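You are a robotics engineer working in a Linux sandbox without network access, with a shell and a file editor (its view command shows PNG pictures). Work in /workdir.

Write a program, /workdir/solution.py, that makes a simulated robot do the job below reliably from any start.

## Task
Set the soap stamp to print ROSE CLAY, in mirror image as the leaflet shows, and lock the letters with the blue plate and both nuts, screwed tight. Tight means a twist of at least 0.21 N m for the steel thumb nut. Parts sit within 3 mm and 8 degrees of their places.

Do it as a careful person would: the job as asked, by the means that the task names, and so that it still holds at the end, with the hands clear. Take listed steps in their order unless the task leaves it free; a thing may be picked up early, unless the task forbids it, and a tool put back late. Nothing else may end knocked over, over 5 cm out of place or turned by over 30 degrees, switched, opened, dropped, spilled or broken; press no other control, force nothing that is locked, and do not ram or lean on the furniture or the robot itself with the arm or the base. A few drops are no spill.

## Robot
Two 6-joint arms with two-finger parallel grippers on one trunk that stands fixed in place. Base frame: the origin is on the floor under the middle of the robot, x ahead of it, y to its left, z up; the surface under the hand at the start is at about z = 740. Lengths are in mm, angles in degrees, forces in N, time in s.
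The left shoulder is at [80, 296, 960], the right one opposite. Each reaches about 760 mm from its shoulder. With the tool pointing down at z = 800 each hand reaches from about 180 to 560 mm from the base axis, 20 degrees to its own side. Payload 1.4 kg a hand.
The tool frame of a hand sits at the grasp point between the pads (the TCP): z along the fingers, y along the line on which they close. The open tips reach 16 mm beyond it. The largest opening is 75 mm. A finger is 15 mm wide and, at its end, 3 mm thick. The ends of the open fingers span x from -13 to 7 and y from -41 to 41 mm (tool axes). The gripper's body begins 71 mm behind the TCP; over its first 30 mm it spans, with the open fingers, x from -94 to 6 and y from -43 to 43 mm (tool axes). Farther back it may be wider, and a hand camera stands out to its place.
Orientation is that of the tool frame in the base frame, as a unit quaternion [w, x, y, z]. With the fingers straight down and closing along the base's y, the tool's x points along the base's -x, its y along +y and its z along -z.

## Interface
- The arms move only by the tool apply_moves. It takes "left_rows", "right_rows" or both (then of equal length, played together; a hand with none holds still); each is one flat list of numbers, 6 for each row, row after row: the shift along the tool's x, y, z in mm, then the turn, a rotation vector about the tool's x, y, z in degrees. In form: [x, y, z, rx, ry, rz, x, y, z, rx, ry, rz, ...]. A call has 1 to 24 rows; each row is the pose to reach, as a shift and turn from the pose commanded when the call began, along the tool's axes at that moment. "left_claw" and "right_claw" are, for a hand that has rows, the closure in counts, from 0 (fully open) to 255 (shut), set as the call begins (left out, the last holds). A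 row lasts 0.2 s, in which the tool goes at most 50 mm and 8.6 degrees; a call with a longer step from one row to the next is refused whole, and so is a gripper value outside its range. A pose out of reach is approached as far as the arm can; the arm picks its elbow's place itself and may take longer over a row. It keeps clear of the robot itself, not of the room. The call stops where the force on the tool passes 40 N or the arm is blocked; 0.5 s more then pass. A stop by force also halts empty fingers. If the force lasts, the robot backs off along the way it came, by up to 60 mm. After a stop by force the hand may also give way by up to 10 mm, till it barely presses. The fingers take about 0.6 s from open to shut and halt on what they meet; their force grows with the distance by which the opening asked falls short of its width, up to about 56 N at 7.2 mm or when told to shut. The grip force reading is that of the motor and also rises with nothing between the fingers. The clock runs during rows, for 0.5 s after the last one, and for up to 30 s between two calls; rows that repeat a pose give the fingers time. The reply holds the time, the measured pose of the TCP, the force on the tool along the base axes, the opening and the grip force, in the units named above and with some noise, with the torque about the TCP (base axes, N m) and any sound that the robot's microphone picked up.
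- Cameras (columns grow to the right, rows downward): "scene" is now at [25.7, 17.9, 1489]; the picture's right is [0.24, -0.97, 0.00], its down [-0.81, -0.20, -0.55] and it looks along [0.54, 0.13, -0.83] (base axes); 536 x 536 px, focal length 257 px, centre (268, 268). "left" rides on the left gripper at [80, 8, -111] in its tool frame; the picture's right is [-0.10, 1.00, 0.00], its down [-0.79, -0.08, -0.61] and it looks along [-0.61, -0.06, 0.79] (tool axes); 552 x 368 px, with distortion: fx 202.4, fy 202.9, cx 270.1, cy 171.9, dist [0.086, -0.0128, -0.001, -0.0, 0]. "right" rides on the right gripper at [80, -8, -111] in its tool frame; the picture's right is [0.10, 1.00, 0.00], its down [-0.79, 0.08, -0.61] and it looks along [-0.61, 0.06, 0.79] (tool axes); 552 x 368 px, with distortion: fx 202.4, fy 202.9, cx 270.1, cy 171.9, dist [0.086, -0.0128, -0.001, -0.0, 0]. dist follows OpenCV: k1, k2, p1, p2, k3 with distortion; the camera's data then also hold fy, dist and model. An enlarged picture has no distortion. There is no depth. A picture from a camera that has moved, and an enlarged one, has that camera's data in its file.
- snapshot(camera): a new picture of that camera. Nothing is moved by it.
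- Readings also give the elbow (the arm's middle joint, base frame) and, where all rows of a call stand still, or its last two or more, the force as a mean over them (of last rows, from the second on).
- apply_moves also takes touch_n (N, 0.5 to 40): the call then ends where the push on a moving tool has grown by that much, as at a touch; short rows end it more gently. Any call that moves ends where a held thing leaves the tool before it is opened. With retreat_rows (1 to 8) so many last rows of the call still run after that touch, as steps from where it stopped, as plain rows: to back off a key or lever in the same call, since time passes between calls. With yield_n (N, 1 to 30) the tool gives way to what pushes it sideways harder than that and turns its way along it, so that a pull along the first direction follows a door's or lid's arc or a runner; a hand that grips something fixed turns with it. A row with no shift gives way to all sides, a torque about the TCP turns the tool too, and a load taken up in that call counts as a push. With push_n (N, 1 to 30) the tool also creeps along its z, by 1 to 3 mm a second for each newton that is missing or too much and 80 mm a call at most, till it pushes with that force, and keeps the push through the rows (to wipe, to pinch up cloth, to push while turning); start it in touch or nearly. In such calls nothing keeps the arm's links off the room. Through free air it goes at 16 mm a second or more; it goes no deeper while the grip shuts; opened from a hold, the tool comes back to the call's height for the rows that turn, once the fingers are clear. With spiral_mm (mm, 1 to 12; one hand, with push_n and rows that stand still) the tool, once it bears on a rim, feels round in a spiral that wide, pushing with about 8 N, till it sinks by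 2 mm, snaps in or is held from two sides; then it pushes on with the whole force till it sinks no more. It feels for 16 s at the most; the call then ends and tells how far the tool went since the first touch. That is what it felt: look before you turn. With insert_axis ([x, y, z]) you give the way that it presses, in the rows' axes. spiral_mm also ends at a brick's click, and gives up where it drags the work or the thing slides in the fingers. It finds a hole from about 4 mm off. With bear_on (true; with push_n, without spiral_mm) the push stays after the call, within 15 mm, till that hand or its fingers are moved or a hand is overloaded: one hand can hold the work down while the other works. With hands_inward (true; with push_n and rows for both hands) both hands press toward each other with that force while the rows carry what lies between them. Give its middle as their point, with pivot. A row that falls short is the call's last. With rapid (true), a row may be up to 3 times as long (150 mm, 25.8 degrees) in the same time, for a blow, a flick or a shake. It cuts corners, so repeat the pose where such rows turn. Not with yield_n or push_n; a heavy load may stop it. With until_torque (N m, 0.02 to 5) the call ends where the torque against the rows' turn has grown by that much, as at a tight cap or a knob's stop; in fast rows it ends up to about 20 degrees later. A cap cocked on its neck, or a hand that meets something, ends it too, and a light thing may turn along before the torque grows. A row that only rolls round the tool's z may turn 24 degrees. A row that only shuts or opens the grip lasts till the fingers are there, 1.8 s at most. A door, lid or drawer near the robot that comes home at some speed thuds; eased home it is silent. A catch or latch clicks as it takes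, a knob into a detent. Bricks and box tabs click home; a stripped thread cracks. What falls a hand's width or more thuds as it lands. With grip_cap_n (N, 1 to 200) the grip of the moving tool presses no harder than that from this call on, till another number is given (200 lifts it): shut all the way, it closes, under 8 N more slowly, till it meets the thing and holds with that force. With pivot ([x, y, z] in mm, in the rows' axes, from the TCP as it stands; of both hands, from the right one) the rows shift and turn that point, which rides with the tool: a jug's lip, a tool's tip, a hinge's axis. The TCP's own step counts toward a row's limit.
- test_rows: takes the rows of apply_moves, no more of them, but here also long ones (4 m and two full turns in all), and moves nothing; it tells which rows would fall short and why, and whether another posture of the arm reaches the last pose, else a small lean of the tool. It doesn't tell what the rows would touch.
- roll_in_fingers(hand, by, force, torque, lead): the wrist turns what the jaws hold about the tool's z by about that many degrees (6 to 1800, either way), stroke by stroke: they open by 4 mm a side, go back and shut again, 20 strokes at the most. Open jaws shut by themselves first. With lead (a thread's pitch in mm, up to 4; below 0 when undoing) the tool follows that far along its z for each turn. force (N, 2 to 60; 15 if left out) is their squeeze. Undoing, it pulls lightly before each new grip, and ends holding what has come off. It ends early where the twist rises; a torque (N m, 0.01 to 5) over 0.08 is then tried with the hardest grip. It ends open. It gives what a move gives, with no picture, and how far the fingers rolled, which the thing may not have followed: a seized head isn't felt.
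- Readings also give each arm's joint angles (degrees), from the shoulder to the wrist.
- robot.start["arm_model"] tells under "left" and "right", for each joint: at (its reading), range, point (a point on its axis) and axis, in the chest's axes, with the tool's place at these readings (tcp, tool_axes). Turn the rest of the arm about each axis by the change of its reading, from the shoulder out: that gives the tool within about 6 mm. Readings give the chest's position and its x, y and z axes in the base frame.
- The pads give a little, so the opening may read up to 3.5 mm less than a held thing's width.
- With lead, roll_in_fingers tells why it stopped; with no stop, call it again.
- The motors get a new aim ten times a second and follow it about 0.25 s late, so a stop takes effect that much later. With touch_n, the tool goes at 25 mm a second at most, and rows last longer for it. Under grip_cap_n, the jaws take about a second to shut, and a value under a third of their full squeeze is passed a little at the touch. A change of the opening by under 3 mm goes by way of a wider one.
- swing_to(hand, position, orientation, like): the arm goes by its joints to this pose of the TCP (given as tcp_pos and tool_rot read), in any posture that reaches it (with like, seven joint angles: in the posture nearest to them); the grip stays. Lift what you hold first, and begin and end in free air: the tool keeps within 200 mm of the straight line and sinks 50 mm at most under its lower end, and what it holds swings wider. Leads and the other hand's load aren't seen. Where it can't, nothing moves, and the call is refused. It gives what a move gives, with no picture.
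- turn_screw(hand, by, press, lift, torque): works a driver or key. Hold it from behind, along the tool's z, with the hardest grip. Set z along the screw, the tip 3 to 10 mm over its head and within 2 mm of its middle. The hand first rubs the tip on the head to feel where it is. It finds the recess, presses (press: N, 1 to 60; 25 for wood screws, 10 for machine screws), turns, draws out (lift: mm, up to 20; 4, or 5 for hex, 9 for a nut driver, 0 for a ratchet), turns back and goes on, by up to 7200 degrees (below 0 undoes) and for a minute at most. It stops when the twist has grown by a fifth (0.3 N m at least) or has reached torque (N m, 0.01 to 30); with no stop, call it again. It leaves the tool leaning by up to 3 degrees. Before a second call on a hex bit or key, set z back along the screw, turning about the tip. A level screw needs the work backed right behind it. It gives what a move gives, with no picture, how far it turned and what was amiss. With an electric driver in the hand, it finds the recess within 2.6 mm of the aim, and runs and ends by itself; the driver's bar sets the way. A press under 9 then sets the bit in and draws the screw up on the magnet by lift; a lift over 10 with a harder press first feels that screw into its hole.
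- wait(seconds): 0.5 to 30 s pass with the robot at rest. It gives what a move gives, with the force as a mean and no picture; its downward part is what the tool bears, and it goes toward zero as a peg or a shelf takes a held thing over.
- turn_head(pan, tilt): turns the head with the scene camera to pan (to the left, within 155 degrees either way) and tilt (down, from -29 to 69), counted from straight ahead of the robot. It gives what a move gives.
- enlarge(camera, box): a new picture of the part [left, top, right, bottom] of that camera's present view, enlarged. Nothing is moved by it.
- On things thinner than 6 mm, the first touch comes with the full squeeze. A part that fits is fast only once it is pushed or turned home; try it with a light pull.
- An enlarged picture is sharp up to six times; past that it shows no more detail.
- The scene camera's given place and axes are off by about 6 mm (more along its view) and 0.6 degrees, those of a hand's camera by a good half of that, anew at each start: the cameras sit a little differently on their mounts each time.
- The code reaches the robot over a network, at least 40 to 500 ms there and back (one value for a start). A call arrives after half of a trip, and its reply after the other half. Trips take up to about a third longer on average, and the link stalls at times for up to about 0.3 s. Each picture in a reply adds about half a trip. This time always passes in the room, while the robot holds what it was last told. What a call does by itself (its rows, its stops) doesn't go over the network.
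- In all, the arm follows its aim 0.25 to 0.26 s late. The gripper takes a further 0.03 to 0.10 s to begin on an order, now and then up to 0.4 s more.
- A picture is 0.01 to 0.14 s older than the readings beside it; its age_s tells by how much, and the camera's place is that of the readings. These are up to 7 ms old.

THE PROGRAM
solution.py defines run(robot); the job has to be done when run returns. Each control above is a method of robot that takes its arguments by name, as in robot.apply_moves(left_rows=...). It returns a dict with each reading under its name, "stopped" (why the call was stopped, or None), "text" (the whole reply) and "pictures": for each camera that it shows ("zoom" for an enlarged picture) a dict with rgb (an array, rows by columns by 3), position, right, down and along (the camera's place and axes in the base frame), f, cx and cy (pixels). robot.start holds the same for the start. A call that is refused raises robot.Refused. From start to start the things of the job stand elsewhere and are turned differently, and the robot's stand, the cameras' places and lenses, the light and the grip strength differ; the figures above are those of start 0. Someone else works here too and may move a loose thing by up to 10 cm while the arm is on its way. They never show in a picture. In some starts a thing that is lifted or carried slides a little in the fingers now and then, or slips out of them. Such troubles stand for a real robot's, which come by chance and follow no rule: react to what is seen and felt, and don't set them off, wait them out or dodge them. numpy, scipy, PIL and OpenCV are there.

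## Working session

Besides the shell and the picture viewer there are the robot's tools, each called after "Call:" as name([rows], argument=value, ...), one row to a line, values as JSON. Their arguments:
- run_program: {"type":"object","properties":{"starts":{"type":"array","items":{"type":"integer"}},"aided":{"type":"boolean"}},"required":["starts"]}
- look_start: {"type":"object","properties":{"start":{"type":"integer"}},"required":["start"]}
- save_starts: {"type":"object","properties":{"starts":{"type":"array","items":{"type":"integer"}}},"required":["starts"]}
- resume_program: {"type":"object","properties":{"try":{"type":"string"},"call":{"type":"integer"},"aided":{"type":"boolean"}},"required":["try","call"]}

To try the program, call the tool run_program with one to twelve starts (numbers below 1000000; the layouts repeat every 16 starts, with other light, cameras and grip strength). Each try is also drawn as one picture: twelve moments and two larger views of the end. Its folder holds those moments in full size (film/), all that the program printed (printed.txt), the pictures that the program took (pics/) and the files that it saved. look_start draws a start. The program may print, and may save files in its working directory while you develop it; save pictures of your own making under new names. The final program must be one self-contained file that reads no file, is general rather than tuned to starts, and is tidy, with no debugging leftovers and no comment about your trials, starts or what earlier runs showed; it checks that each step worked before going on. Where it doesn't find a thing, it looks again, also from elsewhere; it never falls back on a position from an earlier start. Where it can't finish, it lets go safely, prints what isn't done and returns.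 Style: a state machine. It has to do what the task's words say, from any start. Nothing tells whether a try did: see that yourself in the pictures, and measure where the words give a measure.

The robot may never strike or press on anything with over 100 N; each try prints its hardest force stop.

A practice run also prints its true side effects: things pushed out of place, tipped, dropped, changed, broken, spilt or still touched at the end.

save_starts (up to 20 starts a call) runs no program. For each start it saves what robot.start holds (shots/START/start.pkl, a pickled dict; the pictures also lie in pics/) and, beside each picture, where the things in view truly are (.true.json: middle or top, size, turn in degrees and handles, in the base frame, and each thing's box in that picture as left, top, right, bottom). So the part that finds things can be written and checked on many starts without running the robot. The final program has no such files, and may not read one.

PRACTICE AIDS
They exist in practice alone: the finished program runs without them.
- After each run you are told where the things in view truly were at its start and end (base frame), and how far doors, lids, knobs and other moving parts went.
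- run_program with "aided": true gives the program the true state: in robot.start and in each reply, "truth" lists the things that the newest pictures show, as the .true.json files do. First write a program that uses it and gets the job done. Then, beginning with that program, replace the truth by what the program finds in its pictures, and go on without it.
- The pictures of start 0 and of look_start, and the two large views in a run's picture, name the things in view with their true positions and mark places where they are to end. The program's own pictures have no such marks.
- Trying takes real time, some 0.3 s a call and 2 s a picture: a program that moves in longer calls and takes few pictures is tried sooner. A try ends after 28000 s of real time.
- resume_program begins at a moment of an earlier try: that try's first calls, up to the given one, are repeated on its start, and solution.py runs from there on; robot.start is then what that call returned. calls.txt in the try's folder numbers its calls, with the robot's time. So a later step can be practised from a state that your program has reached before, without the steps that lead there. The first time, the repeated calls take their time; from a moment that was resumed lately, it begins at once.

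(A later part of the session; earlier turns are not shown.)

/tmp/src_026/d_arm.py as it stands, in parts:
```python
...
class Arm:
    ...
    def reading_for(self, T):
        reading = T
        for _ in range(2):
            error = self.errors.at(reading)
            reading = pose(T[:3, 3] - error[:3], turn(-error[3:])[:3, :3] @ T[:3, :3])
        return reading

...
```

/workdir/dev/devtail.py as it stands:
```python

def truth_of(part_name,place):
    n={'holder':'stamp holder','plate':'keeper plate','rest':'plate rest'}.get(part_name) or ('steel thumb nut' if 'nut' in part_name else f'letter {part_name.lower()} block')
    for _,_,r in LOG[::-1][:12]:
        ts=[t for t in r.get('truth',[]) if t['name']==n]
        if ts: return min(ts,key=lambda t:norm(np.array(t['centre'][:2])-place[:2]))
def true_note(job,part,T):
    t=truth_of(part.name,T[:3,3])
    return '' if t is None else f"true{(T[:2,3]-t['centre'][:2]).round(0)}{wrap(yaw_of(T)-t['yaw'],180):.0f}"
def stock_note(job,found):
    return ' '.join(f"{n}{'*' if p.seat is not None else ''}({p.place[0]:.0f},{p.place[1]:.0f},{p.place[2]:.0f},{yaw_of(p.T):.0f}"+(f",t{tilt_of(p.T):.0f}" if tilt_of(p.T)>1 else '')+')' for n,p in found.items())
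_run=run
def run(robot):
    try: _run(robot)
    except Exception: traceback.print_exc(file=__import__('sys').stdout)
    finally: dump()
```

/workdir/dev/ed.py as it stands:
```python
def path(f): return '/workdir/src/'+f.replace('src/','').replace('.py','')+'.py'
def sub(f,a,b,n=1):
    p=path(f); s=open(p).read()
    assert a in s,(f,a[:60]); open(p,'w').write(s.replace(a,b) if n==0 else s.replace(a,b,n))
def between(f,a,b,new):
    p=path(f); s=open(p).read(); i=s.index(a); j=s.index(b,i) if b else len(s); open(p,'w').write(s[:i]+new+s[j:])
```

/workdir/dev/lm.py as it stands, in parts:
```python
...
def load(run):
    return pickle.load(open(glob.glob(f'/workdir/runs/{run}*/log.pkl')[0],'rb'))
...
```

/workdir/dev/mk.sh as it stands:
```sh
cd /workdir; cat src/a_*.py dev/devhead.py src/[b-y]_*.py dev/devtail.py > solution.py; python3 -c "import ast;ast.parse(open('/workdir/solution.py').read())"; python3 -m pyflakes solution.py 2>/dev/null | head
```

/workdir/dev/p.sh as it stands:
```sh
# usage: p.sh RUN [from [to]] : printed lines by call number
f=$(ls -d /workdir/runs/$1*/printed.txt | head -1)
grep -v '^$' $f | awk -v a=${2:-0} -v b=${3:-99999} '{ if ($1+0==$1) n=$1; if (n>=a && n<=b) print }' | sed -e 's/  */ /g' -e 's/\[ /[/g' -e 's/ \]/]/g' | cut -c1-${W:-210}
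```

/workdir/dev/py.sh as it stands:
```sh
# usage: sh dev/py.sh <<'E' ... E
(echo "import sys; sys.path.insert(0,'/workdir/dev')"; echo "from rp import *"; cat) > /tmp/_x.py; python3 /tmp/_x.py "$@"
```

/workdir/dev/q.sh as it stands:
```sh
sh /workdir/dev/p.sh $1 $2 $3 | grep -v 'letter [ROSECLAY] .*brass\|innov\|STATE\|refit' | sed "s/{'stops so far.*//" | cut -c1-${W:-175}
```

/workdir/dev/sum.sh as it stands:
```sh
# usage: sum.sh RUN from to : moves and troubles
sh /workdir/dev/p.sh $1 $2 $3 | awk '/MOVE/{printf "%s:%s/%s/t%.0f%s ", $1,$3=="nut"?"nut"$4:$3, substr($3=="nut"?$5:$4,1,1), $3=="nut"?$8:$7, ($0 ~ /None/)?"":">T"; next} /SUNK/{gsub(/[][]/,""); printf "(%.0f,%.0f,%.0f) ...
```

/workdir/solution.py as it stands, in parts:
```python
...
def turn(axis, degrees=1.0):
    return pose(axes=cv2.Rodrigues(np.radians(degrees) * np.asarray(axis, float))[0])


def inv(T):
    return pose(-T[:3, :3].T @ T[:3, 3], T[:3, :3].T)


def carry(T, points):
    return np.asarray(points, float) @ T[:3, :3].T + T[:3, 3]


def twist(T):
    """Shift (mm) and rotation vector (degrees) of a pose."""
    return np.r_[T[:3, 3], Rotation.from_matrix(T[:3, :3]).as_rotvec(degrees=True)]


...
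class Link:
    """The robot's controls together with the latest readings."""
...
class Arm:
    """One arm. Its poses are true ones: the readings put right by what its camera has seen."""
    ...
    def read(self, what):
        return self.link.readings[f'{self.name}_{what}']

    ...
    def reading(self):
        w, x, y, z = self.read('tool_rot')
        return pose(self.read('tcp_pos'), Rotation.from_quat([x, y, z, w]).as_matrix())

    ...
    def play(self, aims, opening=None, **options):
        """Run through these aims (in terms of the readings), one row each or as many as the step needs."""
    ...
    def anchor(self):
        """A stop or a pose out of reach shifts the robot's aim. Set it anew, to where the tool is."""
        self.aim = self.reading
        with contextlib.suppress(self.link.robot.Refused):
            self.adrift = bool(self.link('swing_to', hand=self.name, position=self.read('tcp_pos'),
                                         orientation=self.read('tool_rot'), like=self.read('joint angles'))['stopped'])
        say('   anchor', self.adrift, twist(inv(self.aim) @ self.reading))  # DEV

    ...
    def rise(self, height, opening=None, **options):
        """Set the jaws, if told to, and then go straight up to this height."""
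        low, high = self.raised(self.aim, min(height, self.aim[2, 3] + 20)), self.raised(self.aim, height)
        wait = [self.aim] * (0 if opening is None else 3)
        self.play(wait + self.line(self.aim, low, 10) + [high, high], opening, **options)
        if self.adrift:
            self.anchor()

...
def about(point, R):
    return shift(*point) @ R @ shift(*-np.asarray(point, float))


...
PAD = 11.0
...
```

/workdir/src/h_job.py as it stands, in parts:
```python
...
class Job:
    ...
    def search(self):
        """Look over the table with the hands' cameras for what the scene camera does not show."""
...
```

```bash
cd /workdir; for s in 64 65 66 67 68 69 70 71 72 73 74 75; do echo "== $s"; sh dev/sum.sh 032_start$s; done 2>&1 | cut -c1-2200
```

```text
== 64
2:Sv 20:DRAG 24:DRAG 35:Sv 46:DRAG 56:Sv 67:R/l/t20 (1,1,-1) 80:O/l/t48>T 93:O/l/t20 (-1,-1,-0) 107:S/l/t30 [!! pick: the hand does not get down to S] 114:Sv 125:S/l/t30 (-2,-1,-1) 138:E/l/t20>T 150:E/l/t20 (1,1,-0) 163:C/l/t10 (-0,1,-2) 178:L/l/t20 (1,0,-2) 193:A/l/t20 (0,1,-1) 208:Y/l/t48>T 220:Y/l/t10 (-1,1,-2) 234:Sv 245:plate/r/t10>T 247:plate/r/t10>T 260:plate/l/t0 (0,1,-1) 284:nut1/l/t10 (-1,1,5) 301:TIGHTEN 333:nut2/l/t10 (1,1,5) 348:TIGHTEN 378:TIGHTEN 
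== 65
2:Sv 20:R/l/t40>T 35:R/l/t20 (1,1,-1) 49:O/l/t20 (-0,-0,-1) 62:S/l/t20 (-0,2,-1) 76:E/l/t10 (-1,1,-2) 89:C/l/t10 (-0,-1,-2) 102:L/l/t40>T 113:L/l/t20 (1,1,-1) 126:A/l/t20 (0,1,-1) 139:Y/l/t30 (-0,1,-1) 153:Sv 164:plate/r/t10>T 168:plate/r/t10>T 181:plate/l/t0 (3,-0,14) 197:plate/l/t1 (-1,-2,1) 213:nut1/r/t40>T 225:nut1/l/t10 (1,0,6) 242:TIGHTEN 274:nut2/l/t48>T 286:nut2/l/t10 (1,2,6) 301:TIGHTEN 331:TIGHTEN 
== 66
2:Sv 20:DRAG 22:DRAG 33:Sv 44:DRAG 54:Sv 65:R/r/t20>T 81:R/l/t20 (-0,-0,1) 95:O/l/t40>T 107:O/l/t20 (-2,1,-0) 121:S/l/t30 (1,1,-1) 136:E/l/t20>T 149:E/l/t20 (-1,-1,0) 163:C/l/t20 (-1,-0,-0) 177:L/r/t20>T 189:L/l/t20 (-1,-0,-0) 203:A/l/t20 (-0,1,-2) 220:Y/l/t56>T 233:Y/l/t20 (-1,1,-1) 246:Sv 257:plate/r/t30>T 269:plate/l/t0 (1,1,-1) 292:nut1/r/t10>T 305:nut1/l/t10 (0,-1,5) 321:TIGHTEN [!! tighten: the nut does not get tight] 363:Sv 374:TIGHTEN [=] 433:Sv 444:TIGHTEN 476:nut2/r/t40>T 490:nut2/l/t10 (-0,-2,6) 507:TIGHTEN [=] 553:Sv 564:TIGHTEN [=] 620:Sv 631:TIGHTEN 668:TIGHTEN 697:TIGHTEN 720:TIGHTEN [=] 779:Sv 790:TIGHTEN [!! check_nut: the nut is not seen down on the plate] 798:Sv 809:TIGHTEN 825:TIGHTEN 836:TIGHTEN 
== 67
2:Sv 20:A/l/t20>T 36:DRAG 49:Sv 60:R/l/t10 (1,-1,-2) 74:O/l/t30 (-2,-0,-3) 87:S/l/t20 (2,-1,-2) 102:E/r/t56>T 120:E/l/t20 (1,0,-1) 134:C/l/t30 (-0,0,-0) 149:L/l/t20 (-1,-0,-1) 162:A/l/t20 [!! pick: stopped in row 9 (left hand): the held thing left the tool; the comma] 168:Sv 179:A/l/t20 (0,-1,-2) 193:Y/l/t20 (-1,-0,-2) 206:Sv 217:plate/l/t20 (3,1,4) 237:nut1/l/t10 (2,-3,5) 252:TIGHTEN 284:nut2/l/t48>T 296:nut2/l/t10 (1,-2,5) 311:TIGHTEN 343:TIGHTEN 
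== 68
2:Sv 20:A/l/t20>T 36:nut2/l/t10>T 48:DRAG 57:Sv 68:DRAG 79:Sv 90:R/l/t20>T 103:R/l/t20 (3,0,0) 117:O/l/t20 (-2,0,0) 131:S/l/t30 [!! pick: the jaws have missed S] 137:Sv 148:S/l/t-51>T 160:Sv 171:S/l/t20 (-2,-1,-1) 184:E/l/t10 (-2,-1,-2) 203:C/l/t20>T 215:C/l/t20 (1,-1,-1) 230:L/l/t20>T 242:L/l/t20 (-0,-0,-1) 256:A/l/t20 (0,1,-2) 269:Y/r/t30>T 285:Y/l/t20 (1,1,-1) 300:Sv 311:plate/r/t20 (9,4,17) 325:plate/r/t19 (0,2,17) 333:plate/r/t24>T 342:plate/l/t0 (-2,1,-1) 364:nut1/l/t10 (-0,0,6) 380:TIGHTEN 410:nut2/l/t10 (-0,-1,6) 426:TIGHTEN 457:TIGHTEN 
== 69
2:Sv 20:R/l/t30 (-3,-0,1) 37:O/l/t30 [!! pick: the hand does not get down to O] 43:Sv 54:O/l/t30 (3,1,-0) 69:S/l/t20 (0,1,-2) 82:E/l/t30 (-3,-0,2) 96:C/l/t30 (-2,-1,-2) 109:L/l/t20>T 120:L/r/t20 (-2,0,0) 136:A/l/t20>T 150:A/l/t20 (-1,-1,-2) 164:Y/l/t20 [!! pick: the jaws have missed Y] 171:Sv 182:Y/l/t-32>T 184:Y/l/t-140>T 195:Sv 206:Y/l/t-44>T 216:Sv 227:Y/l/t20 (-2,-1,-2) 240:Sv 251:plate/r/t40 (-2,-1,1) 271:nut1/r/t10 (3,-1,6) 286:TIGHTEN [!! tighten: the nut does not get tight] 331:Sv 342:TIGHTEN 359:nut2/l/t10>T 372:nut2/r/t10 [!! pick: nut 2 is not where it was] 380:Sv 391:nut2/r/t10 (1,-1,5) 407:TIGHTEN 437:TIGHTEN 
== 70
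2:Sv 20:R/l/t20>T 33:DRAG 41:Sv 52:DRAG 60:Sv 71:R/l/t20 (-1,1,0) 84:O/l/t20 (1,0,-2) 97:S/r/t40>T 116:S/l/t20 (-1,-0,-2) 134:E/l/t20 (-1,1,-0) 147:C/l/t20 (-0,-1,-2) 160:L/l/t20>T [!! pick: the jaws have missed L] 167:Sv 178:L/l/t-69>T 189:Sv 200:L/l/t20 [!! pick: L is not where it was] 207:Sv 218:L/l/t20 [=] 228:Sv 239:L/l/t20 [=] 246:Sv 257:L/l/t20 [=] 264:Sv 275:L/l/t20 [=] 282:Sv 293:L/l/t20 [=] 303:Sv 314:L/l/t20 [=] 321:Sv 332:L/l/t20 [=] 339:Sv 350:L/l/t20 [=] 357:Sv 368:L/l/t-48>T 379:Sv 390:L/l/t20 (-1,0,-1) 403:A/l/t30 (-1,-0,-2) 418:Y/l/t20 (-2,0,-0) 431:Sv 442:plate/r/t30>T 456:plate/l/t0 (2,1,-1) 478:nut1/l/t10 (-1,-0,6) 494:TIGHTEN 537:nut2/l/t10 (-1,-0,5) 553:TIGHTEN 584:TIGHTEN 
== 71
2:Sv 20:R/l/t30 (2,-0,0) 41:O/r/t20 (-2,0,1) 59:S/r/t48>T 70:S/l/t20 (0,-1,0) 84:E/l/t20 (-0,1,0) 99:C/l/t10 (1,1,-0) 114:L/r/t30>T 127:L/l/t20 (-0,1,-0) 142:A/l/t20 (-1,1,-1) 155:Y/l/t30>T 166:Y/r/t20 (-0,-0,-2) 181:Sv 192:plate/r/t10 (-2,2,1) 212:nut1/l/t10 (1,1,5) 229:TIGHTEN 263:nut2/l/t10 (1,0,6) 278:TIGHTEN 307:TIGHTEN 
== 72
2:Sv 20:R/l/t48>T 35:R/r/t20 (-1,2,-0) 53:O/l/t20>T 65:O/r/t20 (-2,1,1) 79:S/r/t30 (-3,2,1) 94:E/l/t30>T 108:E/r/t20 (-2,1,1) 123:C/l/t20>T 136:C/r/t20 (-0,2,1) 150:L/r/t20 (-2,0,1) 163:A/l/t20>T 175:A/r/t20 (0,2,-1) 190:Y/l/t30>T 205:Y/r/t20 (-1,1,-1) 219:Sv 230:plate/r/t30 (2,-2,17) 249:plate/r/t24 (12,-4,18) 257:plate/r/t27 (0,1,2) 273:nut1/r/t10 (-2,-1,5) 288:TIGHTEN [!! tighten: the nut does not get tight] 333:Sv 344:TIGHTEN [!! check_nut: the nut is not seen down on the plate] 355:Sv 366:TIGHTEN 373:nut2/r/t30 (-3,-0,6) 387:TIGHTEN [!! tighten: the nut does not get tight] 429:Sv 440:TIGHTEN 447:TIGHTEN 
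== 73
2:Sv 20:E/l/t20>T 36:L/l/t20>T 48:DRAG 57:Sv 68:DRAG 77:Sv 88:R/l/t48>T 99:R/l/t20 (-2,-0,0) 112:O/r/t40>T 126:O/l/t20 (-2,1,0) 141:S/r/t40>T 154:S/l/t20 (2,-0,0) 170:E/l/t20 (-2,0,1) 184:C/l/t20 (-2,1,1) 197:L/l/t20 (-1,1,1) 210:A/l/t20 (-1,1,11) 222:A/l/t20 (-0,-0,0) 231:Y/l/t20 (0,-2,-1) 244:Sv 255:plate/r/t10>T 267:plate/l/t0 (-1,-0,-1) 292:nut1/l/t10 (0,-1,5) 310:TIGHTEN 349:nut2/l/t10 [!! pick: stopped in row 9 (left hand): the held thing left the tool; the comma] 355:Sv 366:nut2/l/t-66>T 380:Sv 391:nut2/l/t10 (0,-3,6) 406:TIGHTEN 442:TIGHTEN 
== 74
2:Sv 20:DRAG 24:DRAG 33:Sv 44:R/l/t20 (1,2,-3) 60:O/l/t20 (0,-2,-2) 80:S/l/t56>T 92:S/l/t20 (-0,-2,-2) 105:E/l/t10 (1,1,-3) 119:C/l/t20 (1,1,-2) 132:L/l/t20 (1,1,-2) 145:A/l/t20 (1,2,-2) 160:Y/l/t20 (0,0,-2) 173:Sv 184:plate/r/t48>T [!! pick: stopped in row 8 (right hand): the held thing left the tool; the comm] 196:Sv 207:plate/r/t48>T 218:plate/l/t0 (-2,-0,-3) 243:nut1/l/t30 (-1,-2,5) 258:TIGHTEN [!! check_nut: the nut is not seen down on the plate] 290:Sv 301:TIGHTEN 309:nut2/l/t10 (1,1,5) 324:TIGHTEN 355:TIGHTEN 
== 75
2:Sv 20:DRAG 24:DRAG 36:Sv 47:R/l/t20 (-1,0,1) 60:O/l/t56>T 73:O/l/t20 (-2,0,-1) 86:S/r/t20 (1,-1,-1) 103:E/r/t20>T 115:E/l/t20 (-2,1,1) 131:C/r/t56>T 145:C/l/t20 (-2,1,-1) 159:L/l/t20 (-3,1,1) 172:A/l/t20 (-2,-0,-0) 186:Y/r/t20 (-1,1,-1) 200:Sv 211:plate/r/t30 (-8,-12,18) 223:plate/r/t29 (3,-1,1) 239:nut1/r/t30 (1,1,6) 253:TIGHTEN 285:nut2/r/t10 (2,-1,6) 302:TIGHTEN 340:TIGHTEN 
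```

```bash
cd /workdir && W=200 sh dev/q.sh 032_start66 321 476 | grep -v "rapid': True} " | grep "STROKE\|TWIST\|stud\|stopped\|tighten\|SURVEY" | cut -c1-150 | head -90
```

```text
326 STROKE [0.01, 0.29, 0.03] [1.3 -0.07 -0.76 -0.03 -0.27 -72.88]
328 STROKE [0.02, 0.17, 0.08] [0.34 1.09 -0.43 0.3 0.17 -72.78]
330 STROKE [-0.08, -0.02, 0.08] [0.1 0.47 -0.54 0.03 -0.11 -73.04]
332 STROKE [0.09, 0.33, 0.04] [0.08 0.81 -1.54 0.13 -0.05 -72.88]
334 STROKE [-0.14, 0.11, 0.1] [0.1 0.03 -1.34 0.18 -0.16 -72.87]
336 STROKE [-0.07, 0.03, 0.11] [0.35 0.06 -0.05 0.1 -0.32 -72.55]
338 STROKE [0.09, 0.22, 0.06] [1.42 0.19 -0.03 0.43 -0.07 -73.11]
340 STROKE [-0.02, -0.02, 0.1] [0.7 0.95 -0.85 0.18 -0.45 -72.95]
342 STROKE [-0.1, -0.1, 0.11] [0.52 0.53 -0.43 0.3 0.16 -72.88]
344 STROKE [-0.06, 0.03, 0.28] [1.21 0.43 0.14 0.12 -0.39 -71.87]
346 756.1s l n14 {'rapid': True, 'grip_cap_n': 30, 'until_torque': 0.3, 'left_claw': 255} [377.4 174.6 794.6] err [5.9 -4.3 0.7] [0.6 -5.5 -167.1] F [
346 STROKE [0.06, 0.02, -0.05] [-0.11 1.72 0.74 -0.01 -0.25 119.68]
349 TWIST [0.02, 0.33, 0.1]
350 TWIST [0.02, 0.05, 0.23]
351 TWIST [0.02, -0.12, 0.39]
353 769.4s l n14 {'rapid': True, 'grip_cap_n': 30, 'until_torque': 0.3, 'left_claw': 255} [375.7 171.3 793.] err [4.1 -7.8 -0.8] [0.3 -6.6 -169.8] F [
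353 STROKE [0.05, -0.07, -0.1] [1.47 -2. -0.85 -0.78 0.06 116.9]
356 TWIST [-0.03, -0.12, 0.18]
357 TWIST [0.01, 0.17, 0.29]
358 TWIST [0.1, 0.24, 0.35]
360 782.9s l n14 {'rapid': True, 'grip_cap_n': 30, 'until_torque': 0.3, 'left_claw': 255} [376.8 173.9 793.9] err [5.1 -5.4 -0.] [0.4 -5.7 -174.7] F [
360 STROKE [0.05, -0.01, -0.15] [0.19 0.81 0.06 -0.03 -0.08 112.11]
tighten: the nut does not get tight
374 stud 72.0 0.32 0.56 [-0.08 0.11 9.03]
374 stud -72.0 0.84 0.0 [-0.05 0.07 0.67]
374 SURVEY K(470,294,740,-88) T(600,294,740,-88) holder(427,122,740,-48) rest(585,-212,740,75) plate*(427,122,763,132) R*(459,112,751,-48) O*(446,126,
379 TWIST [0.01, 0.13, 0.31]
380 TWIST [-0.08, 0.02, 0.25]
381 TWIST [0.0, 0.11, 0.4]
383 820.4s l n14 {'rapid': True, 'grip_cap_n': 30, 'until_torque': 0.3, 'left_claw': 255} [377.5 174.3 792.3] err [5.1 -4.2 -1.7] [0.2 -5.3 -174.3] F 
383 STROKE [0.0, -0.08, -0.1] [-0.73 2.03 -1.52 0.3 0.08 112.97]
386 TWIST [0.0, -0.1, 0.22]
387 TWIST [-0.04, -0.01, 0.16]
388 TWIST [-0.05, -0.18, 0.19]
390 833.8s l n14 {'rapid': True, 'grip_cap_n': 30, 'until_torque': 0.3, 'left_claw': 255} [376.1 172.7 792.7] err [3.5 -6.2 -1.3] [0.1 5.7 177.6] F [-
390 STROKE [-0.01, 0.14, -0.18] [-0.15 -0.12 -1.14 0.03 0.25 104.98]
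393 TWIST [-0.08, -0.2, 0.21]
394 TWIST [0.01, 0.09, 0.27]
395 TWIST [-0.1, 0.09, 0.28]
397 847.2s l n14 {'rapid': True, 'grip_cap_n': 30, 'until_torque': 0.3, 'left_claw': 255} [376.5 173. 793.5] err [4.2 -5.3 -0.5] [-0.1 -5.7 -169.] F [
397 STROKE [-0.1, -0.16, -0.03] [-0.46 0.18 -0.38 -0.08 0.35 118.23]
400 TWIST [-0.03, -0.03, 0.14]
401 TWIST [0.07, 0.38, 0.24]
402 TWIST [0.01, 0.08, 0.37]
404 860.2s l n14 {'rapid': True, 'grip_cap_n': 30, 'until_torque': 0.3, 'left_claw': 255} [376.4 172.7 793.8] err [3.9 -5.9 -0.2] [0.6 -5.1 -175.2] F 
404 STROKE [0.03, -0.15, -0.17] [-0.2 0.23 -0.01 0.42 -0.26 112.03]
407 TWIST [0.03, 0.29, 0.11]
408 TWIST [-0.01, -0.18, 0.18]
409 TWIST [-0.03, 0.13, 0.23]
411 873.8s l n14 {'rapid': True, 'grip_cap_n': 30, 'until_torque': 0.3, 'left_claw': 255} [376.1 172.4 792.7] err [3.6 -6.2 -1.3] [-0. -5.9 -175.6] F 
411 STROKE [-0.06, -0.25, -0.08] [-0.14 -0.46 -1.17 -0.1 0.27 111.64]
414 TWIST [0.04, 0.06, 0.12]
415 TWIST [-0.03, -0.02, 0.14]
416 TWIST [0.08, 0.39, 0.28]
418 887.1s l n14 {'rapid': True, 'grip_cap_n': 30, 'until_torque': 0.3, 'left_claw': 255} [376.6 173.2 792.5] err [4.2 -5.3 -1.5] [0.4 -5.7 -174.7] F 
418 STROKE [-0.01, -0.11, -0.15] [-0.37 0.64 -1.36 -0.04 -0.06 112.54]
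421 TWIST [0.05, -0.09, 0.24]
422 TWIST [0.0, -0.07, 0.12]
423 TWIST [0.01, 0.16, 0.22]
425 900.4s l n14 {'rapid': True, 'grip_cap_n': 30, 'until_torque': 0.3, 'left_claw': 255} [376.3 172.9 792.9] err [3.8 -5.7 -1.1] [0.1 -5.8 -175.9] F 
425 STROKE [0.0, -0.18, -0.1] [-0.38 0.08 -0.96 -0.03 0.19 111.32]
428 TWIST [0.04, -0.14, 0.16]
429 TWIST [-0.07, -0.16, 0.15]
430 TWIST [-0.08, -0.2, 0.25]
tighten: the nut does not get tight
444 stud 72.0 0.29 0.75 [-0.25 0.06 2.04]
444 stud -72.0 0.84 0.0 [-0.13 -0.11 1.]
444 SURVEY K(470,294,740,-88) T(600,294,740,-88) holder(427,122,740,-49) rest(585,-212,740,75) plate*(427,122,763,131) R*(458,112,751,-49) O*(446,126,
448 936.6s l n14 {'rapid': True, 'grip_cap_n': 30, 'until_torque': 0.3, 'left_claw': 255} [377.9 175.9 793.2] err [5. -4.1 -0.9] [1. -5.3 -176.3] F [-
448 STROKE [0.01, -0.13, -0.03] [-0.46 2.43 -0.64 0.21 -0.47 111.1]
451 TWIST [-0.02, 0.15, 0.31]
452 TWIST [-0.06, 0.32, 0.19]
453 TWIST [-0.04, 0.12, 0.26]
455 950.4s l n14 {'rapid': True, 'grip_cap_n': 30, 'until_torque': 0.3, 'left_claw': 255} [377.4 174.8 793.2] err [4.5 -5.3 -0.9] [0.5 -5.7 -177.3] F 
455 STROKE [0.13, 0.04, -0.05] [0.1 1.15 -0.67 -0.04 -0.07 110.13]
458 TWIST [0.01, 0.1, 0.3]
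459 TWIST [0.0, 0.01, 0.28]
460 TWIST [0.02, 0.12, 0.28]
462 963.6s l n14 {'rapid': True, 'grip_cap_n': 30, 'until_torque': 0.3, 'left_claw': 255} [377.7 174.8 793.] err [4.8 -5.2 -1.1] [0.7 -5.5 -176.4] F [
462 STROKE [0.05, 0.02, -0.13] [0.21 1.47 -0.86 0.09 -0.23 111.05]
465 TWIST [-0.02, 0.04, 0.21]
466 TWIST [0.09, 0.22, 0.26]
467 TWIST [0.0, -0.19, 0.21]
469 977.2s l n14 {'rapid': True, 'grip_cap_n': 30, 'until_torque': 0.3, 'left_claw': 255} [377.4 174.9 793.] err [4.5 -5.2 -1.1] [0.1 -5.5 -177.5] F [
469 STROKE [0.09, -0.04, -0.15] [-0.09 1.19 -0.84 0.16 0.19 109.9]
472 TWIST [-0.02, 0.0, 0.33]
473 TWIST [0.05, 0.14, 0.43]
476 stud -72.0 0.91 0.0 [-0.08 0.32 1.01]
```

```bash
cd /workdir && W=330 sh dev/q.sh 032_start66 344 360; sh dev/py.sh <<'E'
L=load('032_start66')
for i in range(343,362):
    c,k,r=L[i]
    ts=[(t['centre'],t['yaw']) for t in r.get('truth',[]) if 'nut' in t['name']]
    print(i+1,c,r.get('left_opening'),r.get('left_grip_force'),r.get('left_wrist_torque'),r.get('left_mean wrist_torque'),ts)
print(L[345][2]['text'])
print(L[350][2]['text'][:1500])
E
```

```text
344 749.2s l n14 {'rapid': True, 'grip_cap_n': 30, 'until_torque': 0.3, 'left_claw': 255} [378.9 176.4 794.] err [1. -0.5 0.2] [-0.3 -0.1 1.4] F [5.2 -2.7 0.2] op 28.6 
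344 STROKE [-0.06, 0.03, 0.28] [1.21 0.43 0.14 0.12 -0.39 -71.87]
345 753.4s l n13 {'rapid': True, 'left_claw': 112} [375.5 172.9 793.8] err [-1.1 -0.4 0.] [-0.3 -0.1 -0.3] F [-0.7 0.5 -0.4] op 42.5 
346 756.1s l n14 {'rapid': True, 'grip_cap_n': 30, 'until_torque': 0.3, 'left_claw': 255} [377.4 174.6 794.6] err [5.9 -4.3 0.7] [0.6 -5.5 -167.1] F [4.4 -1. -0.1] op 27.9 stopped in row 6 (left hand): the torque grew by the amount asked; the commanded pose is n 
346 STROKE [0.06, 0.02, -0.05] [-0.11 1.72 0.74 -0.01 -0.25 119.68]
347 758.1s l n4 {'rapid': True, 'left_claw': 112} [375.2 172.1 793.9] err [-1.4 -1.2 0.1] [-0.4 -0. 0.2] F [0.8 -0.1 -1.2] op 41.8 
348 760.0s l n4 {'grip_cap_n': 200, 'left_claw': 255} [375.8 171.9 793.9] err [-0.8 -1.4 0.1] [-0.4 -0. 0.2] F [-2.1 1.4 0.] op 28.2 
349 761.5s l n3 {} [376.1 171.4 793.8] err [0.3 -0.7 -0.1] [-0.3 -0.2 1.4] F [2.2 -0.8 0.6] op 27.9 
349 TWIST [0.02, 0.33, 0.1]
350 763.0s l n3 {} [376. 171.5 793.8] err [0.3 -0.6 -0.1] [-0.5 -0.1 2.] F [2.3 -1.4 -0.] op 27.9 
350 TWIST [0.02, 0.05, 0.23]
351 764.6s l n3 {} [375.9 171.7 793.8] err [0.2 -0.5 -0.1] [-0.6 -0.1 2.6] F [-2.7 0.1 0.8] op 27.9 
351 TWIST [0.02, -0.12, 0.39]
352 766.6s l n4 {'rapid': True, 'left_claw': 112} [377.7 172. 793.9] err [1.2 -1.3 0.2] [-0.9 -0.2 -0.] F [-0.3 -0.8 0.] op 41.8 
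353 769.4s l n14 {'rapid': True, 'grip_cap_n': 30, 'until_torque': 0.3, 'left_claw': 255} [375.7 171.3 793.] err [4.1 -7.8 -0.8] [0.3 -6.6 -169.8] F [-3.1 1.5 0.4] op 28.2 stopped in row 7 (left hand): the torque grew by the amount asked; the commanded pose is n 
353 STROKE [0.05, -0.07, -0.1] [1.47 -2. -0.85 -0.78 0.06 116.9]
354 771.4s l n4 {'rapid': True, 'left_claw': 112} [375.1 174. 794.3] err [-1.4 0.7 0.4] [-0.2 0.3 -0.5] F [0.8 -1.3 -1.5] op 42.2 
355 773.4s l n4 {'grip_cap_n': 200, 'left_claw': 255} [376.6 173.7 793.8] err [0.1 0.4 0.] [-0.4 -0. -0.1] F [-1.2 -0.2 -0.1] op 28.2 
356 774.9s l n3 {} [376.9 173.7 793.8] err [0.1 -0.1 0.] [-0.2 -0.1 1.1] F [1.3 -0.9 0.3] op 27.9 
356 TWIST [-0.03, -0.12, 0.18]
357 776.5s l n3 {} [376.8 173.9 793.8] err [-0.1 0.1 0.] [-0.2 -0.1 1.6] F [-2.1 0.2 0.7] op 27.5 
357 TWIST [0.01, 0.17, 0.29]
358 778.2s l n3 {} [376.6 173.8 793.9] err [-0.3 -0. 0.1] [-0.2 -0.2 2.5] F [-0.3 -1. 0.1] op 27.5 
358 TWIST [0.1, 0.24, 0.35]
359 780.1s l n4 {'rapid': True, 'left_claw': 112} [375.7 172.8 794.4] err [-0.9 -0.5 0.5] [0. 0.2 -0.2] F [-1.5 0.5 -0.7] op 42.8 
360 782.9s l n14 {'rapid': True, 'grip_cap_n': 30, 'until_torque': 0.3, 'left_claw': 255} [376.8 173.9 793.9] err [5.1 -5.4 -0.] [0.4 -5.7 -174.7] F [0.6 0.2 1.] op 28.6 stopped in row 7 (left hand): the torque grew by the amount asked; the commanded pose is n 
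360 STROKE [0.05, -0.01, -0.15] [0.19 0.81 0.06 -0.03 -0.08 112.11]
344 apply_moves 28.6 30.4 [-0.06, 0.03, 0.28] None [([621.0, -29.0, 749.0], -97.0), ([377.0, 178.0, 778.0], -29.0)]
345 apply_moves 42.5 0.0 [-0.02, -0.02, 0.03] None [([621.0, -29.0, 749.0], -97.0), ([377.0, 178.0, 778.0], -29.0)]
346 apply_moves 27.9 25.6 [0.06, 0.02, -0.05] None [([621.0, -29.0, 749.0], -97.0), ([377.0, 178.0, 778.0], -32.0)]
347 apply_moves 41.8 0.1 [0.01, 0.03, -0.06] None [([621.0, -29.0, 749.0], -97.0), ([377.0, 178.0, 778.0], -32.0)]
348 apply_moves 28.2 49.9 [-0.05, 0.17, -0.08] None [([621.0, -29.0, 749.0], -97.0), ([377.0, 178.0, 778.0], -32.0)]
349 apply_moves 27.9 50.1 [0.02, 0.33, 0.1] None [([621.0, -29.0, 749.0], -97.0), ([377.0, 178.0, 778.0], -32.0)]
350 apply_moves 27.9 50.1 [0.02, 0.05, 0.23] None [([621.0, -29.0, 749.0], -97.0), ([377.0, 178.0, 778.0], -33.0)]
351 apply_moves 27.9 50.1 [0.02, -0.12, 0.39] None [([621.0, -29.0, 749.0], -97.0), ([377.0, 178.0, 778.0], -33.0)]
352 apply_moves 41.8 0.0 [-0.05, -0.1, 0.01] None [([621.0, -29.0, 749.0], -97.0), ([377.0, 178.0, 778.0], -33.0)]
353 apply_moves 28.2 25.3 [0.05, -0.07, -0.1] None [([621.0, -29.0, 749.0], -97.0), ([377.0, 178.0, 778.0], -34.0)]
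354 apply_moves 42.2 0.1 [-0.04, -0.06, -0.04] None [([621.0, -29.0, 749.0], -97.0), ([377.0, 178.0, 778.0], -34.0)]
355 apply_moves 28.2 50.1 [-0.02, -0.09, 0.01] None [([621.0, -29.0, 749.0], -97.0), ([377.0, 178.0, 778.0], -34.0)]
356 apply_moves 27.9 49.6 [-0.03, -0.12, 0.18] None [([621.0, -29.0, 749.0], -97.0), ([377.0, 178.0, 778.0], -34.0)]
357 apply_moves 27.5 49.8 [0.01, 0.17, 0.29] None [([621.0, -29.0, 749.0], -97.0), ([377.0, 178.0, 778.0], -34.0)]
358 apply_moves 27.5 50.1 [0.1, 0.24, 0.35] None [([621.0, -29.0, 749.0], -97.0), ([377.0, 178.0, 778.0], -34.0)]
359 apply_moves 42.8 0.0 [0.01, -0.03, -0.02] None [([621.0, -29.0, 749.0], -97.0), ([377.0, 178.0, 778.0], -35.0)]
360 apply_moves 28.6 25.8 [0.05, -0.01, -0.15] None [([621.0, -29.0, 749.0], -97.0), ([377.0, 178.0, 778.0], -35.0)]
361 apply_moves 42.2 0.0 [0.03, -0.05, -0.06] None [([621.0, -29.0, 749.0], -97.0), ([377.0, 178.0, 778.0], -35.0)]
362 swing_to 42.2 0.0 [0.01, -0.07, -0.02] None [([621.0, -29.0, 749.0], -97.0), ([377.0, 178.0, 778.0], -35.0)]
clock: 756.1
left_tcp_pos: [379.1, 177.1, 794.1]
left_tool_rot: [0.069, -0.608, 0.79, 0.038]
left_ft_force: [4.4, -1.0, -0.1]
left_wrist_torque: [0.06, 0.02, -0.05]
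left_opening: 27.9
left_grip_force: 25.6
left_joint angles: [18.2, 26.5, 0.0, 115.7, 36.9, 99.1, 93.3]
left_elbow: [191.0, 256.9, 1196.2]
right_tcp_pos: [245.4, -470.7, 961.1]
right_tool_rot: [-0.038, 0.031, 0.999, 0.002]
right_ft_force: [-0.4, 0.3, -0.2]
right_wrist_torque: [-0.01, 0.01, -0.01]
right_opening: 75.1
right_grip_force: 0.1
right_joint angles: [-35.8, 7.0, 0.0, 102.3, 74.4, 92.3, -32.2]
right_elbow: [102.0, -331.1, 1222.0]
left joints allow a turn about the tool's z of: [220.0, -20.0]
chest position: [-0.1, 0.0, 960.0]
chest axes: [[1.0, 0.0, 0.0], [0.0, 1.0, 0.0], [0.0, 0.0, 1.0]]
head pan, tilt: [4.0, 58.0]
stops so far: 2
stopped in row 6 (left hand): the torque grew by the amount asked; the commanded pose is now the measured one
clock: 764.6
left_tcp_pos: [377.6, 174.2, 793.4]
left_tool_rot: [0.061, -0.611, 0.788, 0.033]
left_ft_force: [-0.6, -0.6, -0.1]
left_mean force: [-2.71, 0.12, 0.75]
left_wrist_torque: [0.02, -0.12, 0.39]
left_opening: 27.9
left_grip_force: 50.1
left_joint angles: [18.2, 26.6, 0.0, 115.9, 36.7, 98.0, 93.7]
left_elbow: [191.0, 257.0, 1196.0]
right_tcp_pos: [245.6, -470.4, 961.1]
right_tool_rot: [-0.038, 0.031, 0.999, 0.002]
right_ft_force: [-0.1, -0.1, 0.6]
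right_mean force: [0.05, -0.24, 0.21]
right_wrist_torque: [-0.06, 0.01, 0.0]
right_opening: 75.1
right_grip_force: 0.2
right_joint angles: [-35.7, 7.0, 0.0, 102.4, 74.5, 92.3, -32.2]
right_elbow: [102.0, -331.1, 1222.0]
left joints allow a turn about the tool's z of: [220.0, -20.0]
chest position: [-0.1, 0.0, 960.0]
chest axes: [[1.0, 0.0, 0.0], [0.0, 1.0, 0.0], [0.0, 0.0, 1.0]]
head pan, tilt: [4.0, 58.0]
stops so far: 2
```

```bash
cd /workdir && cat > dev/tw.py <<'E'
import sys,re,glob
for run in sys.argv[1:]:
  for f in sorted(glob.glob(f'/workdir/runs/{run}*/printed.txt')):
    prev='';out=[]
    for l in open(f):
        if 'TWIST' in l:
            m=re.search(r'err \[.*?\] \[(.*?)\].*op ([\d.]+)',prev); 
            out.append(f"{float(m.group(1).split()[2]):.1f}:{float(l.split(',')[2].strip(' ]'+chr(10))):.2f}")
        elif 'STROKE' in l and 'stopped in row' in prev: out.append('S'+re.search(r'stopped in row (\d+)',prev).group(1))
        elif 'STATE tighten' in l: out.append('|')
        prev=l
    print(f.split('/')[-2][-2:],' '.join(out)[:700])
E
python3 dev/tw.py 032; sh dev/py.sh <<'E'
for s in range(64,76):
    L=load(f'032_start{s}')
    print(s,[max(r.get(h+'_grip_force',0) for c,k,r in L) for h in ('left','right')],end='; ')
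E
```

```text
64 | S6 2.1:0.33 2.8:0.48 | S14 2.7:0.34 3.1:0.43 | 2.6:0.45
65 | S7 2.9:0.40 3.5:0.53 | S14 1.9:0.34 2.5:0.44 | 3.0:0.50
66 | S6 1.4:0.10 2.0:0.23 2.6:0.39 S7 1.1:0.18 1.6:0.29 2.5:0.35 S7 | 2.0:0.31 1.6:0.25 2.4:0.40 S7 1.6:0.22 1.0:0.16 1.9:0.19 S7 2.9:0.21 3.0:0.27 3.5:0.28 S7 1.3:0.14 2.3:0.24 2.6:0.37 S7 1.7:0.11 2.2:0.18 2.7:0.23 S7 1.2:0.12 1.5:0.14 2.2:0.28 S7 2.0:0.24 1.9:0.12 2.2:0.22 S7 1.7:0.16 1.5:0.15 2.1:0.25 | S7 2.5:0.31 1.9:0.19 2.3:0.26 S7 2.6:0.30 2.3:0.28 2.6:0.28 S7 2.6:0.21 2.4:0.26 2.5:0.21 S7 2.9:0.33 3.2:0.43 | S14 1.2:0.23 2.2:0.36 2.6:0.36 S7 1.9:0.27 2.2:0.24 2.5:0.35 S7 2.7:0.28 2.5:0.17 2.5:0.31 | S7 2.2:0.29 2.3:0.25 2.6:0.29 S7 2.3:0.25 2.3:0.27 2.4:0.28 S7 2.2:0.23 2.3:0.22 2.6:0.27 S7 2.4:0.30 2.2:0.24 2.4:0.34 S7 2.9:0.33 2.6:0.28 2.4:0.27 S7 2.6:0.30 2.3:0.25 2.0:0.27 S7 3.0:0
67 | S7 2.9:0.38 3.5:0.49 | S7 2.3:0.38 3.0:0.50 | 2.9:0.45
68 | S14 2.8:0.39 3.2:0.48 | S7 3.2:0.46 | 2.8:0.38 3.6:0.53
69 | S14 1.8:0.28 1.5:0.20 1.9:0.31 S7 1.9:0.19 2.1:0.23 2.6:0.26 S7 1.5:0.15 1.8:0.23 2.4:0.36 | S7 1.5:0.11 1.9:0.21 2.0:0.18 S7 3.3:0.48 | S14 2.0:0.33 2.5:0.42 | 3.3:0.49
70 | S14 2.0:0.36 1.9:0.30 1.6:0.29 S7 2.1:0.40 2.0:0.34 2.0:0.36 S7 3.2:0.41 | S14 2.3:0.32 2.5:0.38 2.8:0.45 | 2.8:0.40 3.1:0.45
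71 | S7 3.1:0.40 3.8:0.56 | S14 3.1:0.46 | 3.0:0.51
72 | S14 1.6:0.29 1.9:0.27 1.5:0.17 S7 1.4:0.24 1.7:0.27 1.7:0.24 S7 1.7:0.29 2.2:0.31 1.6:0.23 | S7 2.7:0.53 | 3.2:0.48 | S8 1.4:0.33 1.7:0.23 1.8:0.17 S7 1.6:0.21 1.3:0.18 1.4:0.21 S7 | 2.9:0.47 | 3.3:0.50
73 | S6 1.0:0.09 1.5:0.13 1.6:0.14 S7 2.5:0.34 3.0:0.41 | S14 3.0:0.43 | 2.3:0.40 2.9:0.43
74 | S14 2.2:0.35 2.7:0.46 | 2.8:0.37 3.2:0.49 | S6 2.7:0.45 | 3.0:0.51
75 | S9 2.8:0.39 3.3:0.46 | S7 1.3:0.10 1.2:0.13 1.4:0.16 S7 2.3:0.41 | 2.8:0.47
64 [56.8, 56.6]; 65 [59.0, 58.8]; 66 [50.9, 50.5]; 67 [52.7, 52.3]; 68 [54.9, 54.8]; 69 [57.7, 57.6]; 70 [51.8, 51.4]; 71 [58.5, 58.6]; 72 [55.6, 55.5]; 73 [59.9, 59.4]; 74 [53.5, 53.1]; 75 [59.7, 59.7]; 
```

```bash
cd /workdir && sh dev/mk.sh && cat >> solution.py <<'E'

def run(robot):
    link=Link(robot); arm=Arm(link,'left'); arm.anchor()
    for cap in (200,):
        arm.play([arm.aim]*4,0,grip_cap_n=cap); R=arm.reading; axis=carry(R,PAD*Z)
        for a in np.arange(2.5,72,2.5):
            r=arm.play([about(axis,turn(Z,-a))@R]*3)
            t=[(t['yaw']) for t in r.get('truth',[]) if 'nut' in t['name'] and t['centre'][2]>770]
            print('TW',a,round(twist(arm.reading@inv(arm.aim))[5],1),arm.read('wrist_torque')[2],arm.opening,arm.read('grip_force'),t, r.get('sound',''))
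    arm.rise(850,45)
E
```

```text
(no output)
```

Call:
resume_program(try="032_start66", call=345, aided=true)

```text
start 66: the program ran to its end; ended at 804 s after 32 calls; force stops 0; side effects: none; picture: runs/033_start66/film.png
truly, at the start (base frame, mm): stamp holder middle [526.0, 64.0, 759.0], turned -93.0 degrees; letter r block middle [501.0, -113.0, 755.0], turned -176.0 degrees; letter o block middle [610.0, 44.0, 755.0], turned -92.0 degrees; letter s block middle [426.0, -123.0, 755.0], turned 165.0 degrees; letter e block middle [437.0, -73.0, 755.0], turned 57.0 degrees; letter c block middle [508.0, 219.0, 755.0], turned 13.0 degrees; letter l block middle [407.0, 39.0, 755.0], turned 172.0 degrees; letter a block middle [559.0, 338.0, 755.0], turned 99.0 degrees; letter y block middle [727.0, 289.0, 755.0], turned -134.0 degrees; keeper plate middle [581.0, -210.0, 759.0], turned -105.0 degrees; steel thumb nut middle [621.0, -29.0, 749.0], turned -97.0 degrees; steel thumb nut middle [471.0, -316.0, 749.0], turned -90.0 degrees; letter k block middle [468.0, 295.0, 755.0], turned -90.0 degrees; plate rest middle [581.0, -210.0, 748.0], turned -105.0 degrees; letter t block middle [598.0, 295.0, 755.0], turned -90.0 degrees
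truly, at the end (base frame, mm): stamp holder middle [424.0, 124.0, 759.0], turned -49.0 degrees; letter r block middle [456.0, 113.0, 766.0], turned -49.0 degrees; letter o block middle [443.0, 128.0, 766.0], turned 131.0 degrees; letter s block middle [431.0, 142.0, 766.0], turned 131.0 degrees; letter e block middle [418.0, 156.0, 766.0], turned -49.0 degrees; letter c block middle [430.0, 91.0, 766.0], turned -49.0 degrees; letter l block middle [417.0, 105.0, 766.0], turned -49.0 degrees; letter a block middle [405.0, 119.0, 766.0], turned -49.0 degrees; letter y block middle [393.0, 134.0, 766.0], turned -49.0 degrees; keeper plate middle [423.0, 124.0, 766.0], turned -49.0 degrees; steel thumb nut middle [621.0, -29.0, 749.0], turned -97.0 degrees; steel thumb nut middle [377.0, 178.0, 778.0], turned -44.0 degrees; letter k block middle [468.0, 295.0, 755.0], turned -90.0 degrees; letter t block middle [598.0, 295.0, 755.0], turned -90.0 degrees; soap stamp leaflet middle [801.0, 26.0, 873.0], turned -90.0 degrees
 n3 {} [378.  175.4 793.8] err [ 0.7 -0.2  0.3] [-0.2  0.2  4. ] F [-1.9  0.6  0.3] op 28.2  
TW 30.0 4.0 0.52 28.2 50.2 [-40.0] 
16   777.9s l n3 {} [378.3 175.9 793.9] err [1.1 0.2 0.4] [-0.3 -0.   3.1] F [-1.4  0.   0.6] op 28.2  
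TW 32.5 3.1 0.55 28.2 50.3 [-41.0] 
17   779.5s l n3 {} [378.5 176.  793.7] err [1.3 0.2 0.2] [-0.2 -0.3  2.8] F [-0.2 -0.2  1.2] op 28.2  
TW 35.0 2.8 0.4 28.2 49.5 [-41.0] 
18   781.0s l n3 {} [378.8 176.3 793.7] err [1.6 0.5 0.2] [-0.2 -0.2  2.4] F [-0.7  0.3  0.4] op 28.2  
TW 37.5 2.4 0.29 28.2 50.4 [-41.0] 
19   782.6s l n3 {} [379.3 176.6 793.8] err [2.2 0.7 0.3] [-0.2 -0.3  2.5] F [ 0.8 -0.7 -0. ] op 27.9  
TW 40.0 2.5 0.23 27.9 50.4 [-41.0] 
20   784.1s l n3 {} [379.  176.2 793.7] err [1.9 0.3 0.2] [-0.  -0.2  1.8] F [ 0.6 -0.7  0.4] op 27.5  
TW 42.5 1.8 0.25 27.5 49.5 [-41.0] 
21   785.7s l n3 {} [379.3 176.4 793.7] err [2.3 0.4 0.2] [-0.1 -0.2  2.2] F [ 2.4 -1.3 -0.1] op 27.5  
TW 45.0 2.2 0.23 27.5 49.9 [-41.0] 
22   787.2s l n3 {} [379.5 176.7 793.7] err [2.5 0.6 0.2] [-0.3 -0.3  2.8] F [-1.1 -0.5 -0.3] op 27.5  
TW 47.5 2.8 0.43 27.5 49.8 [-41.0] 
23   788.7s l n3 {} [379.6 176.4 793.7] err [2.6 0.3 0.2] [-0.4 -0.3  3.5] F [ 0.3 -1.3 -0.1] op 27.5  
TW 50.0 3.5 0.47 27.5 50.2 [-41.0] 
24   790.2s l n3 {} [379.7 176.4 793.7] err [2.7 0.2 0.2] [-0.3 -0.2  4.6] F [-3.6  0.9 -0. ] op 27.5  
TW 52.5 4.6 0.61 27.5 50.3 [-42.0] 
25   791.8s l n3 {} [379.7 176.6 793.6] err [2.8 0.3 0.1] [-0.4 -0.3  4.8] F [-1.1 -1.1  0.3] op 27.5  
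TW 55.0 4.8 0.69 27.5 50.0 [-42.0] 
26   793.4s l n3 {} [380.1 176.7 793.6] err [3.2 0.4 0.1] [-0.5 -0.4  4.8] F [-2.9  0.3 -0.2] op 27.9  
TW 57.5 4.8 0.67 27.9 49.6 [-42.0] 
27   794.9s l n3 {} [380.7 176.4 793.5] err [3.8 0.  0. ] [-0.6 -0.6  4.2] F [ 0.1 -0.   0.2] op 27.9  
TW 60.0 4.2 0.55 27.9 50.2 [-43.0] 
28   796.5s l n3 {} [381.1 176.3 793.5] err [ 4.2 -0.2  0. ] [-0.6 -0.8  4.1] F [-1.4  0.  -0.6] op 27.9  
TW 62.5 4.1 0.55 27.9 50.2 [-43.0] 
29   798.0s l n3 {} [382.  176.2 793.6] err [ 5.1 -0.3  0.1] [-0.7 -1.   3.3] F [-0.7 -0.3 -0.1] op 27.9  
TW 65.0 3.3 0.46 27.9 50.0 [-43.0] 
30   799.5s l n3 {} [382.7 175.9 793.5] err [ 5.8 -0.7  0. ] [-0.4 -1.3  2.7] F [-2.7  1.7 -0.1] op 27.5  
TW 67.5 2.7 0.3 27.5 50.2 [-43.0] 
31   801.0s l n3 {} [383.2 175.7 793.6] err [ 6.3 -1.   0.1] [-0.4 -1.1  2.9] F [-0.  -0.2  0.2] op 27.2  
TW 70.0 2.9 0.35 27.2 50.4 [-43.0] 
32   803.6s l n7 {'left_claw': 102} [375.7 180.4 847.1] err [-1.2  3.7 -2.9] [0.5 0.3 0.3] F [-1.6 -0.1 -1.1] op 45.2
```

```bash
cd /workdir && grep TW runs/033_start66/printed.txt | head -30
```

```text
TW 2.5 1.4 0.25 27.9 49.2 [-29.0] 
TW 5.0 2.3 0.32 27.9 49.8 [-30.0] 
TW 7.5 2.7 0.38 27.9 50.1 [-31.0] 
TW 10.0 2.7 0.42 27.9 49.8 [-33.0] 
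TW 12.5 3.1 0.5 27.9 50.1 [-34.0] 
TW 15.0 3.6 0.54 27.9 50.7 [-36.0] 
TW 17.5 4.0 0.59 27.9 50.0 [-37.0] 
TW 20.0 4.1 0.61 27.9 50.2 [-39.0] 
TW 22.5 3.8 0.54 27.9 50.2 [-39.0] 
TW 25.0 3.7 0.57 28.2 50.3 [-39.0] 
TW 27.5 4.1 0.61 28.2 49.6 [-40.0] 
TW 30.0 4.0 0.52 28.2 50.2 [-40.0] 
TW 32.5 3.1 0.55 28.2 50.3 [-41.0] 
TW 35.0 2.8 0.4 28.2 49.5 [-41.0] 
TW 37.5 2.4 0.29 28.2 50.4 [-41.0] 
TW 40.0 2.5 0.23 27.9 50.4 [-41.0] 
TW 42.5 1.8 0.25 27.5 49.5 [-41.0] 
TW 45.0 2.2 0.23 27.5 49.9 [-41.0] 
TW 47.5 2.8 0.43 27.5 49.8 [-41.0] 
TW 50.0 3.5 0.47 27.5 50.2 [-41.0] 
TW 52.5 4.6 0.61 27.5 50.3 [-42.0] 
TW 55.0 4.8 0.69 27.5 50.0 [-42.0] 
TW 57.5 4.8 0.67 27.9 49.6 [-42.0] 
TW 60.0 4.2 0.55 27.9 50.2 [-43.0] 
TW 62.5 4.1 0.55 27.9 50.2 [-43.0] 
TW 65.0 3.3 0.46 27.9 50.0 [-43.0] 
TW 67.5 2.7 0.3 27.5 50.2 [-43.0] 
TW 70.0 2.9 0.35 27.2 50.4 [-43.0] 
```

```bash
cd /workdir && python3 - <<'E'
import sys; sys.path.insert(0,'dev')
from ed import *
between('src/h_job.py','        """Twist a little, slowly','            arm.play([aim] * 3)','''        """Twist in small steps with the hardest grip, and tell whether the nut stands against it.
        The pads hold better on some parts of the knurl than on others, so the twist may go on past a weak one."""
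        arm, axis = self.arm, self.part.place
        arm.play([arm.aim] * 4, 0, grip_cap_n=200)
        for aim in [arm.reading_for(about(axis, turn(Z, -angle)) @ arm.tool) for angle in np.arange(4.5, 40, 2.5)]:
''')
E
sed -n '/def takes_torque/,/def check_nut/p' src/h_job.py; grep -h "stud " runs/032_start*/printed.txt | awk '$4>0.0' | awk '{print $4, $5}' | awk '$2<0.3' | sort -n | head -20 | tr '\n' ';'; for x in "74 286 291" "72 350 356" "66 795 799"; do set -- $x; W=150 sh dev/q.sh 032_start$1 $2 $3 | grep "sight\|stud"; done
```

```text
    def takes_torque(self):
        """Twist in small steps with the hardest grip, and tell whether the nut stands against it.
        The pads hold better on some parts of the knurl than on others, so the twist may go on past a weak one."""
        arm, axis = self.arm, self.part.place
        arm.play([arm.aim] * 4, 0, grip_cap_n=200)
        for aim in [arm.reading_for(about(axis, turn(Z, -angle)) @ arm.tool) for angle in np.arange(4.5, 40, 2.5)]:
            arm.play([aim] * 3)
            say('TWIST', arm.read('wrist_torque'))  # DEV
            if not self.holding():
                raise Trouble('the jaws have lost the nut')
            if arm.read('wrist_torque')[2] > 0.4:
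                return True
        return False

    def check_nut(self):
0.32 0.0;0.32 0.0;0.37 0.0;0.78 0.0;0.81 0.0;0.81 0.0;0.82 0.0;0.82 0.0;0.83 0.0;0.83 0.0;0.84 0.0;0.84 0.0;0.84 0.0;0.84 0.0;0.84 0.0;0.86 0.0;0.86 0.0;0.86 0.0;0.86 0.0;0.87 0.0;289 sight holder 8 0.68 176 [-3.59 2.71 4.72 2.44 0.07 -0.03]
289 stud -72.0 0.32 0.0 [0.09 -0.09 -0.71]
354 sight holder 8 0.83 158 [-4.03 -0.55 1.09 -1.02 -0.49 -0.13]
354 stud -72.0 0.37 0.0 [0.19 -0.14 4.07]
797 sight holder 8 0.83 137 [3.23 3.39 -4.42 2.84 -0.43 -0.25]
797 stud 72.0 0.32 0.0 [-0.17 -0.09 2.99]
```

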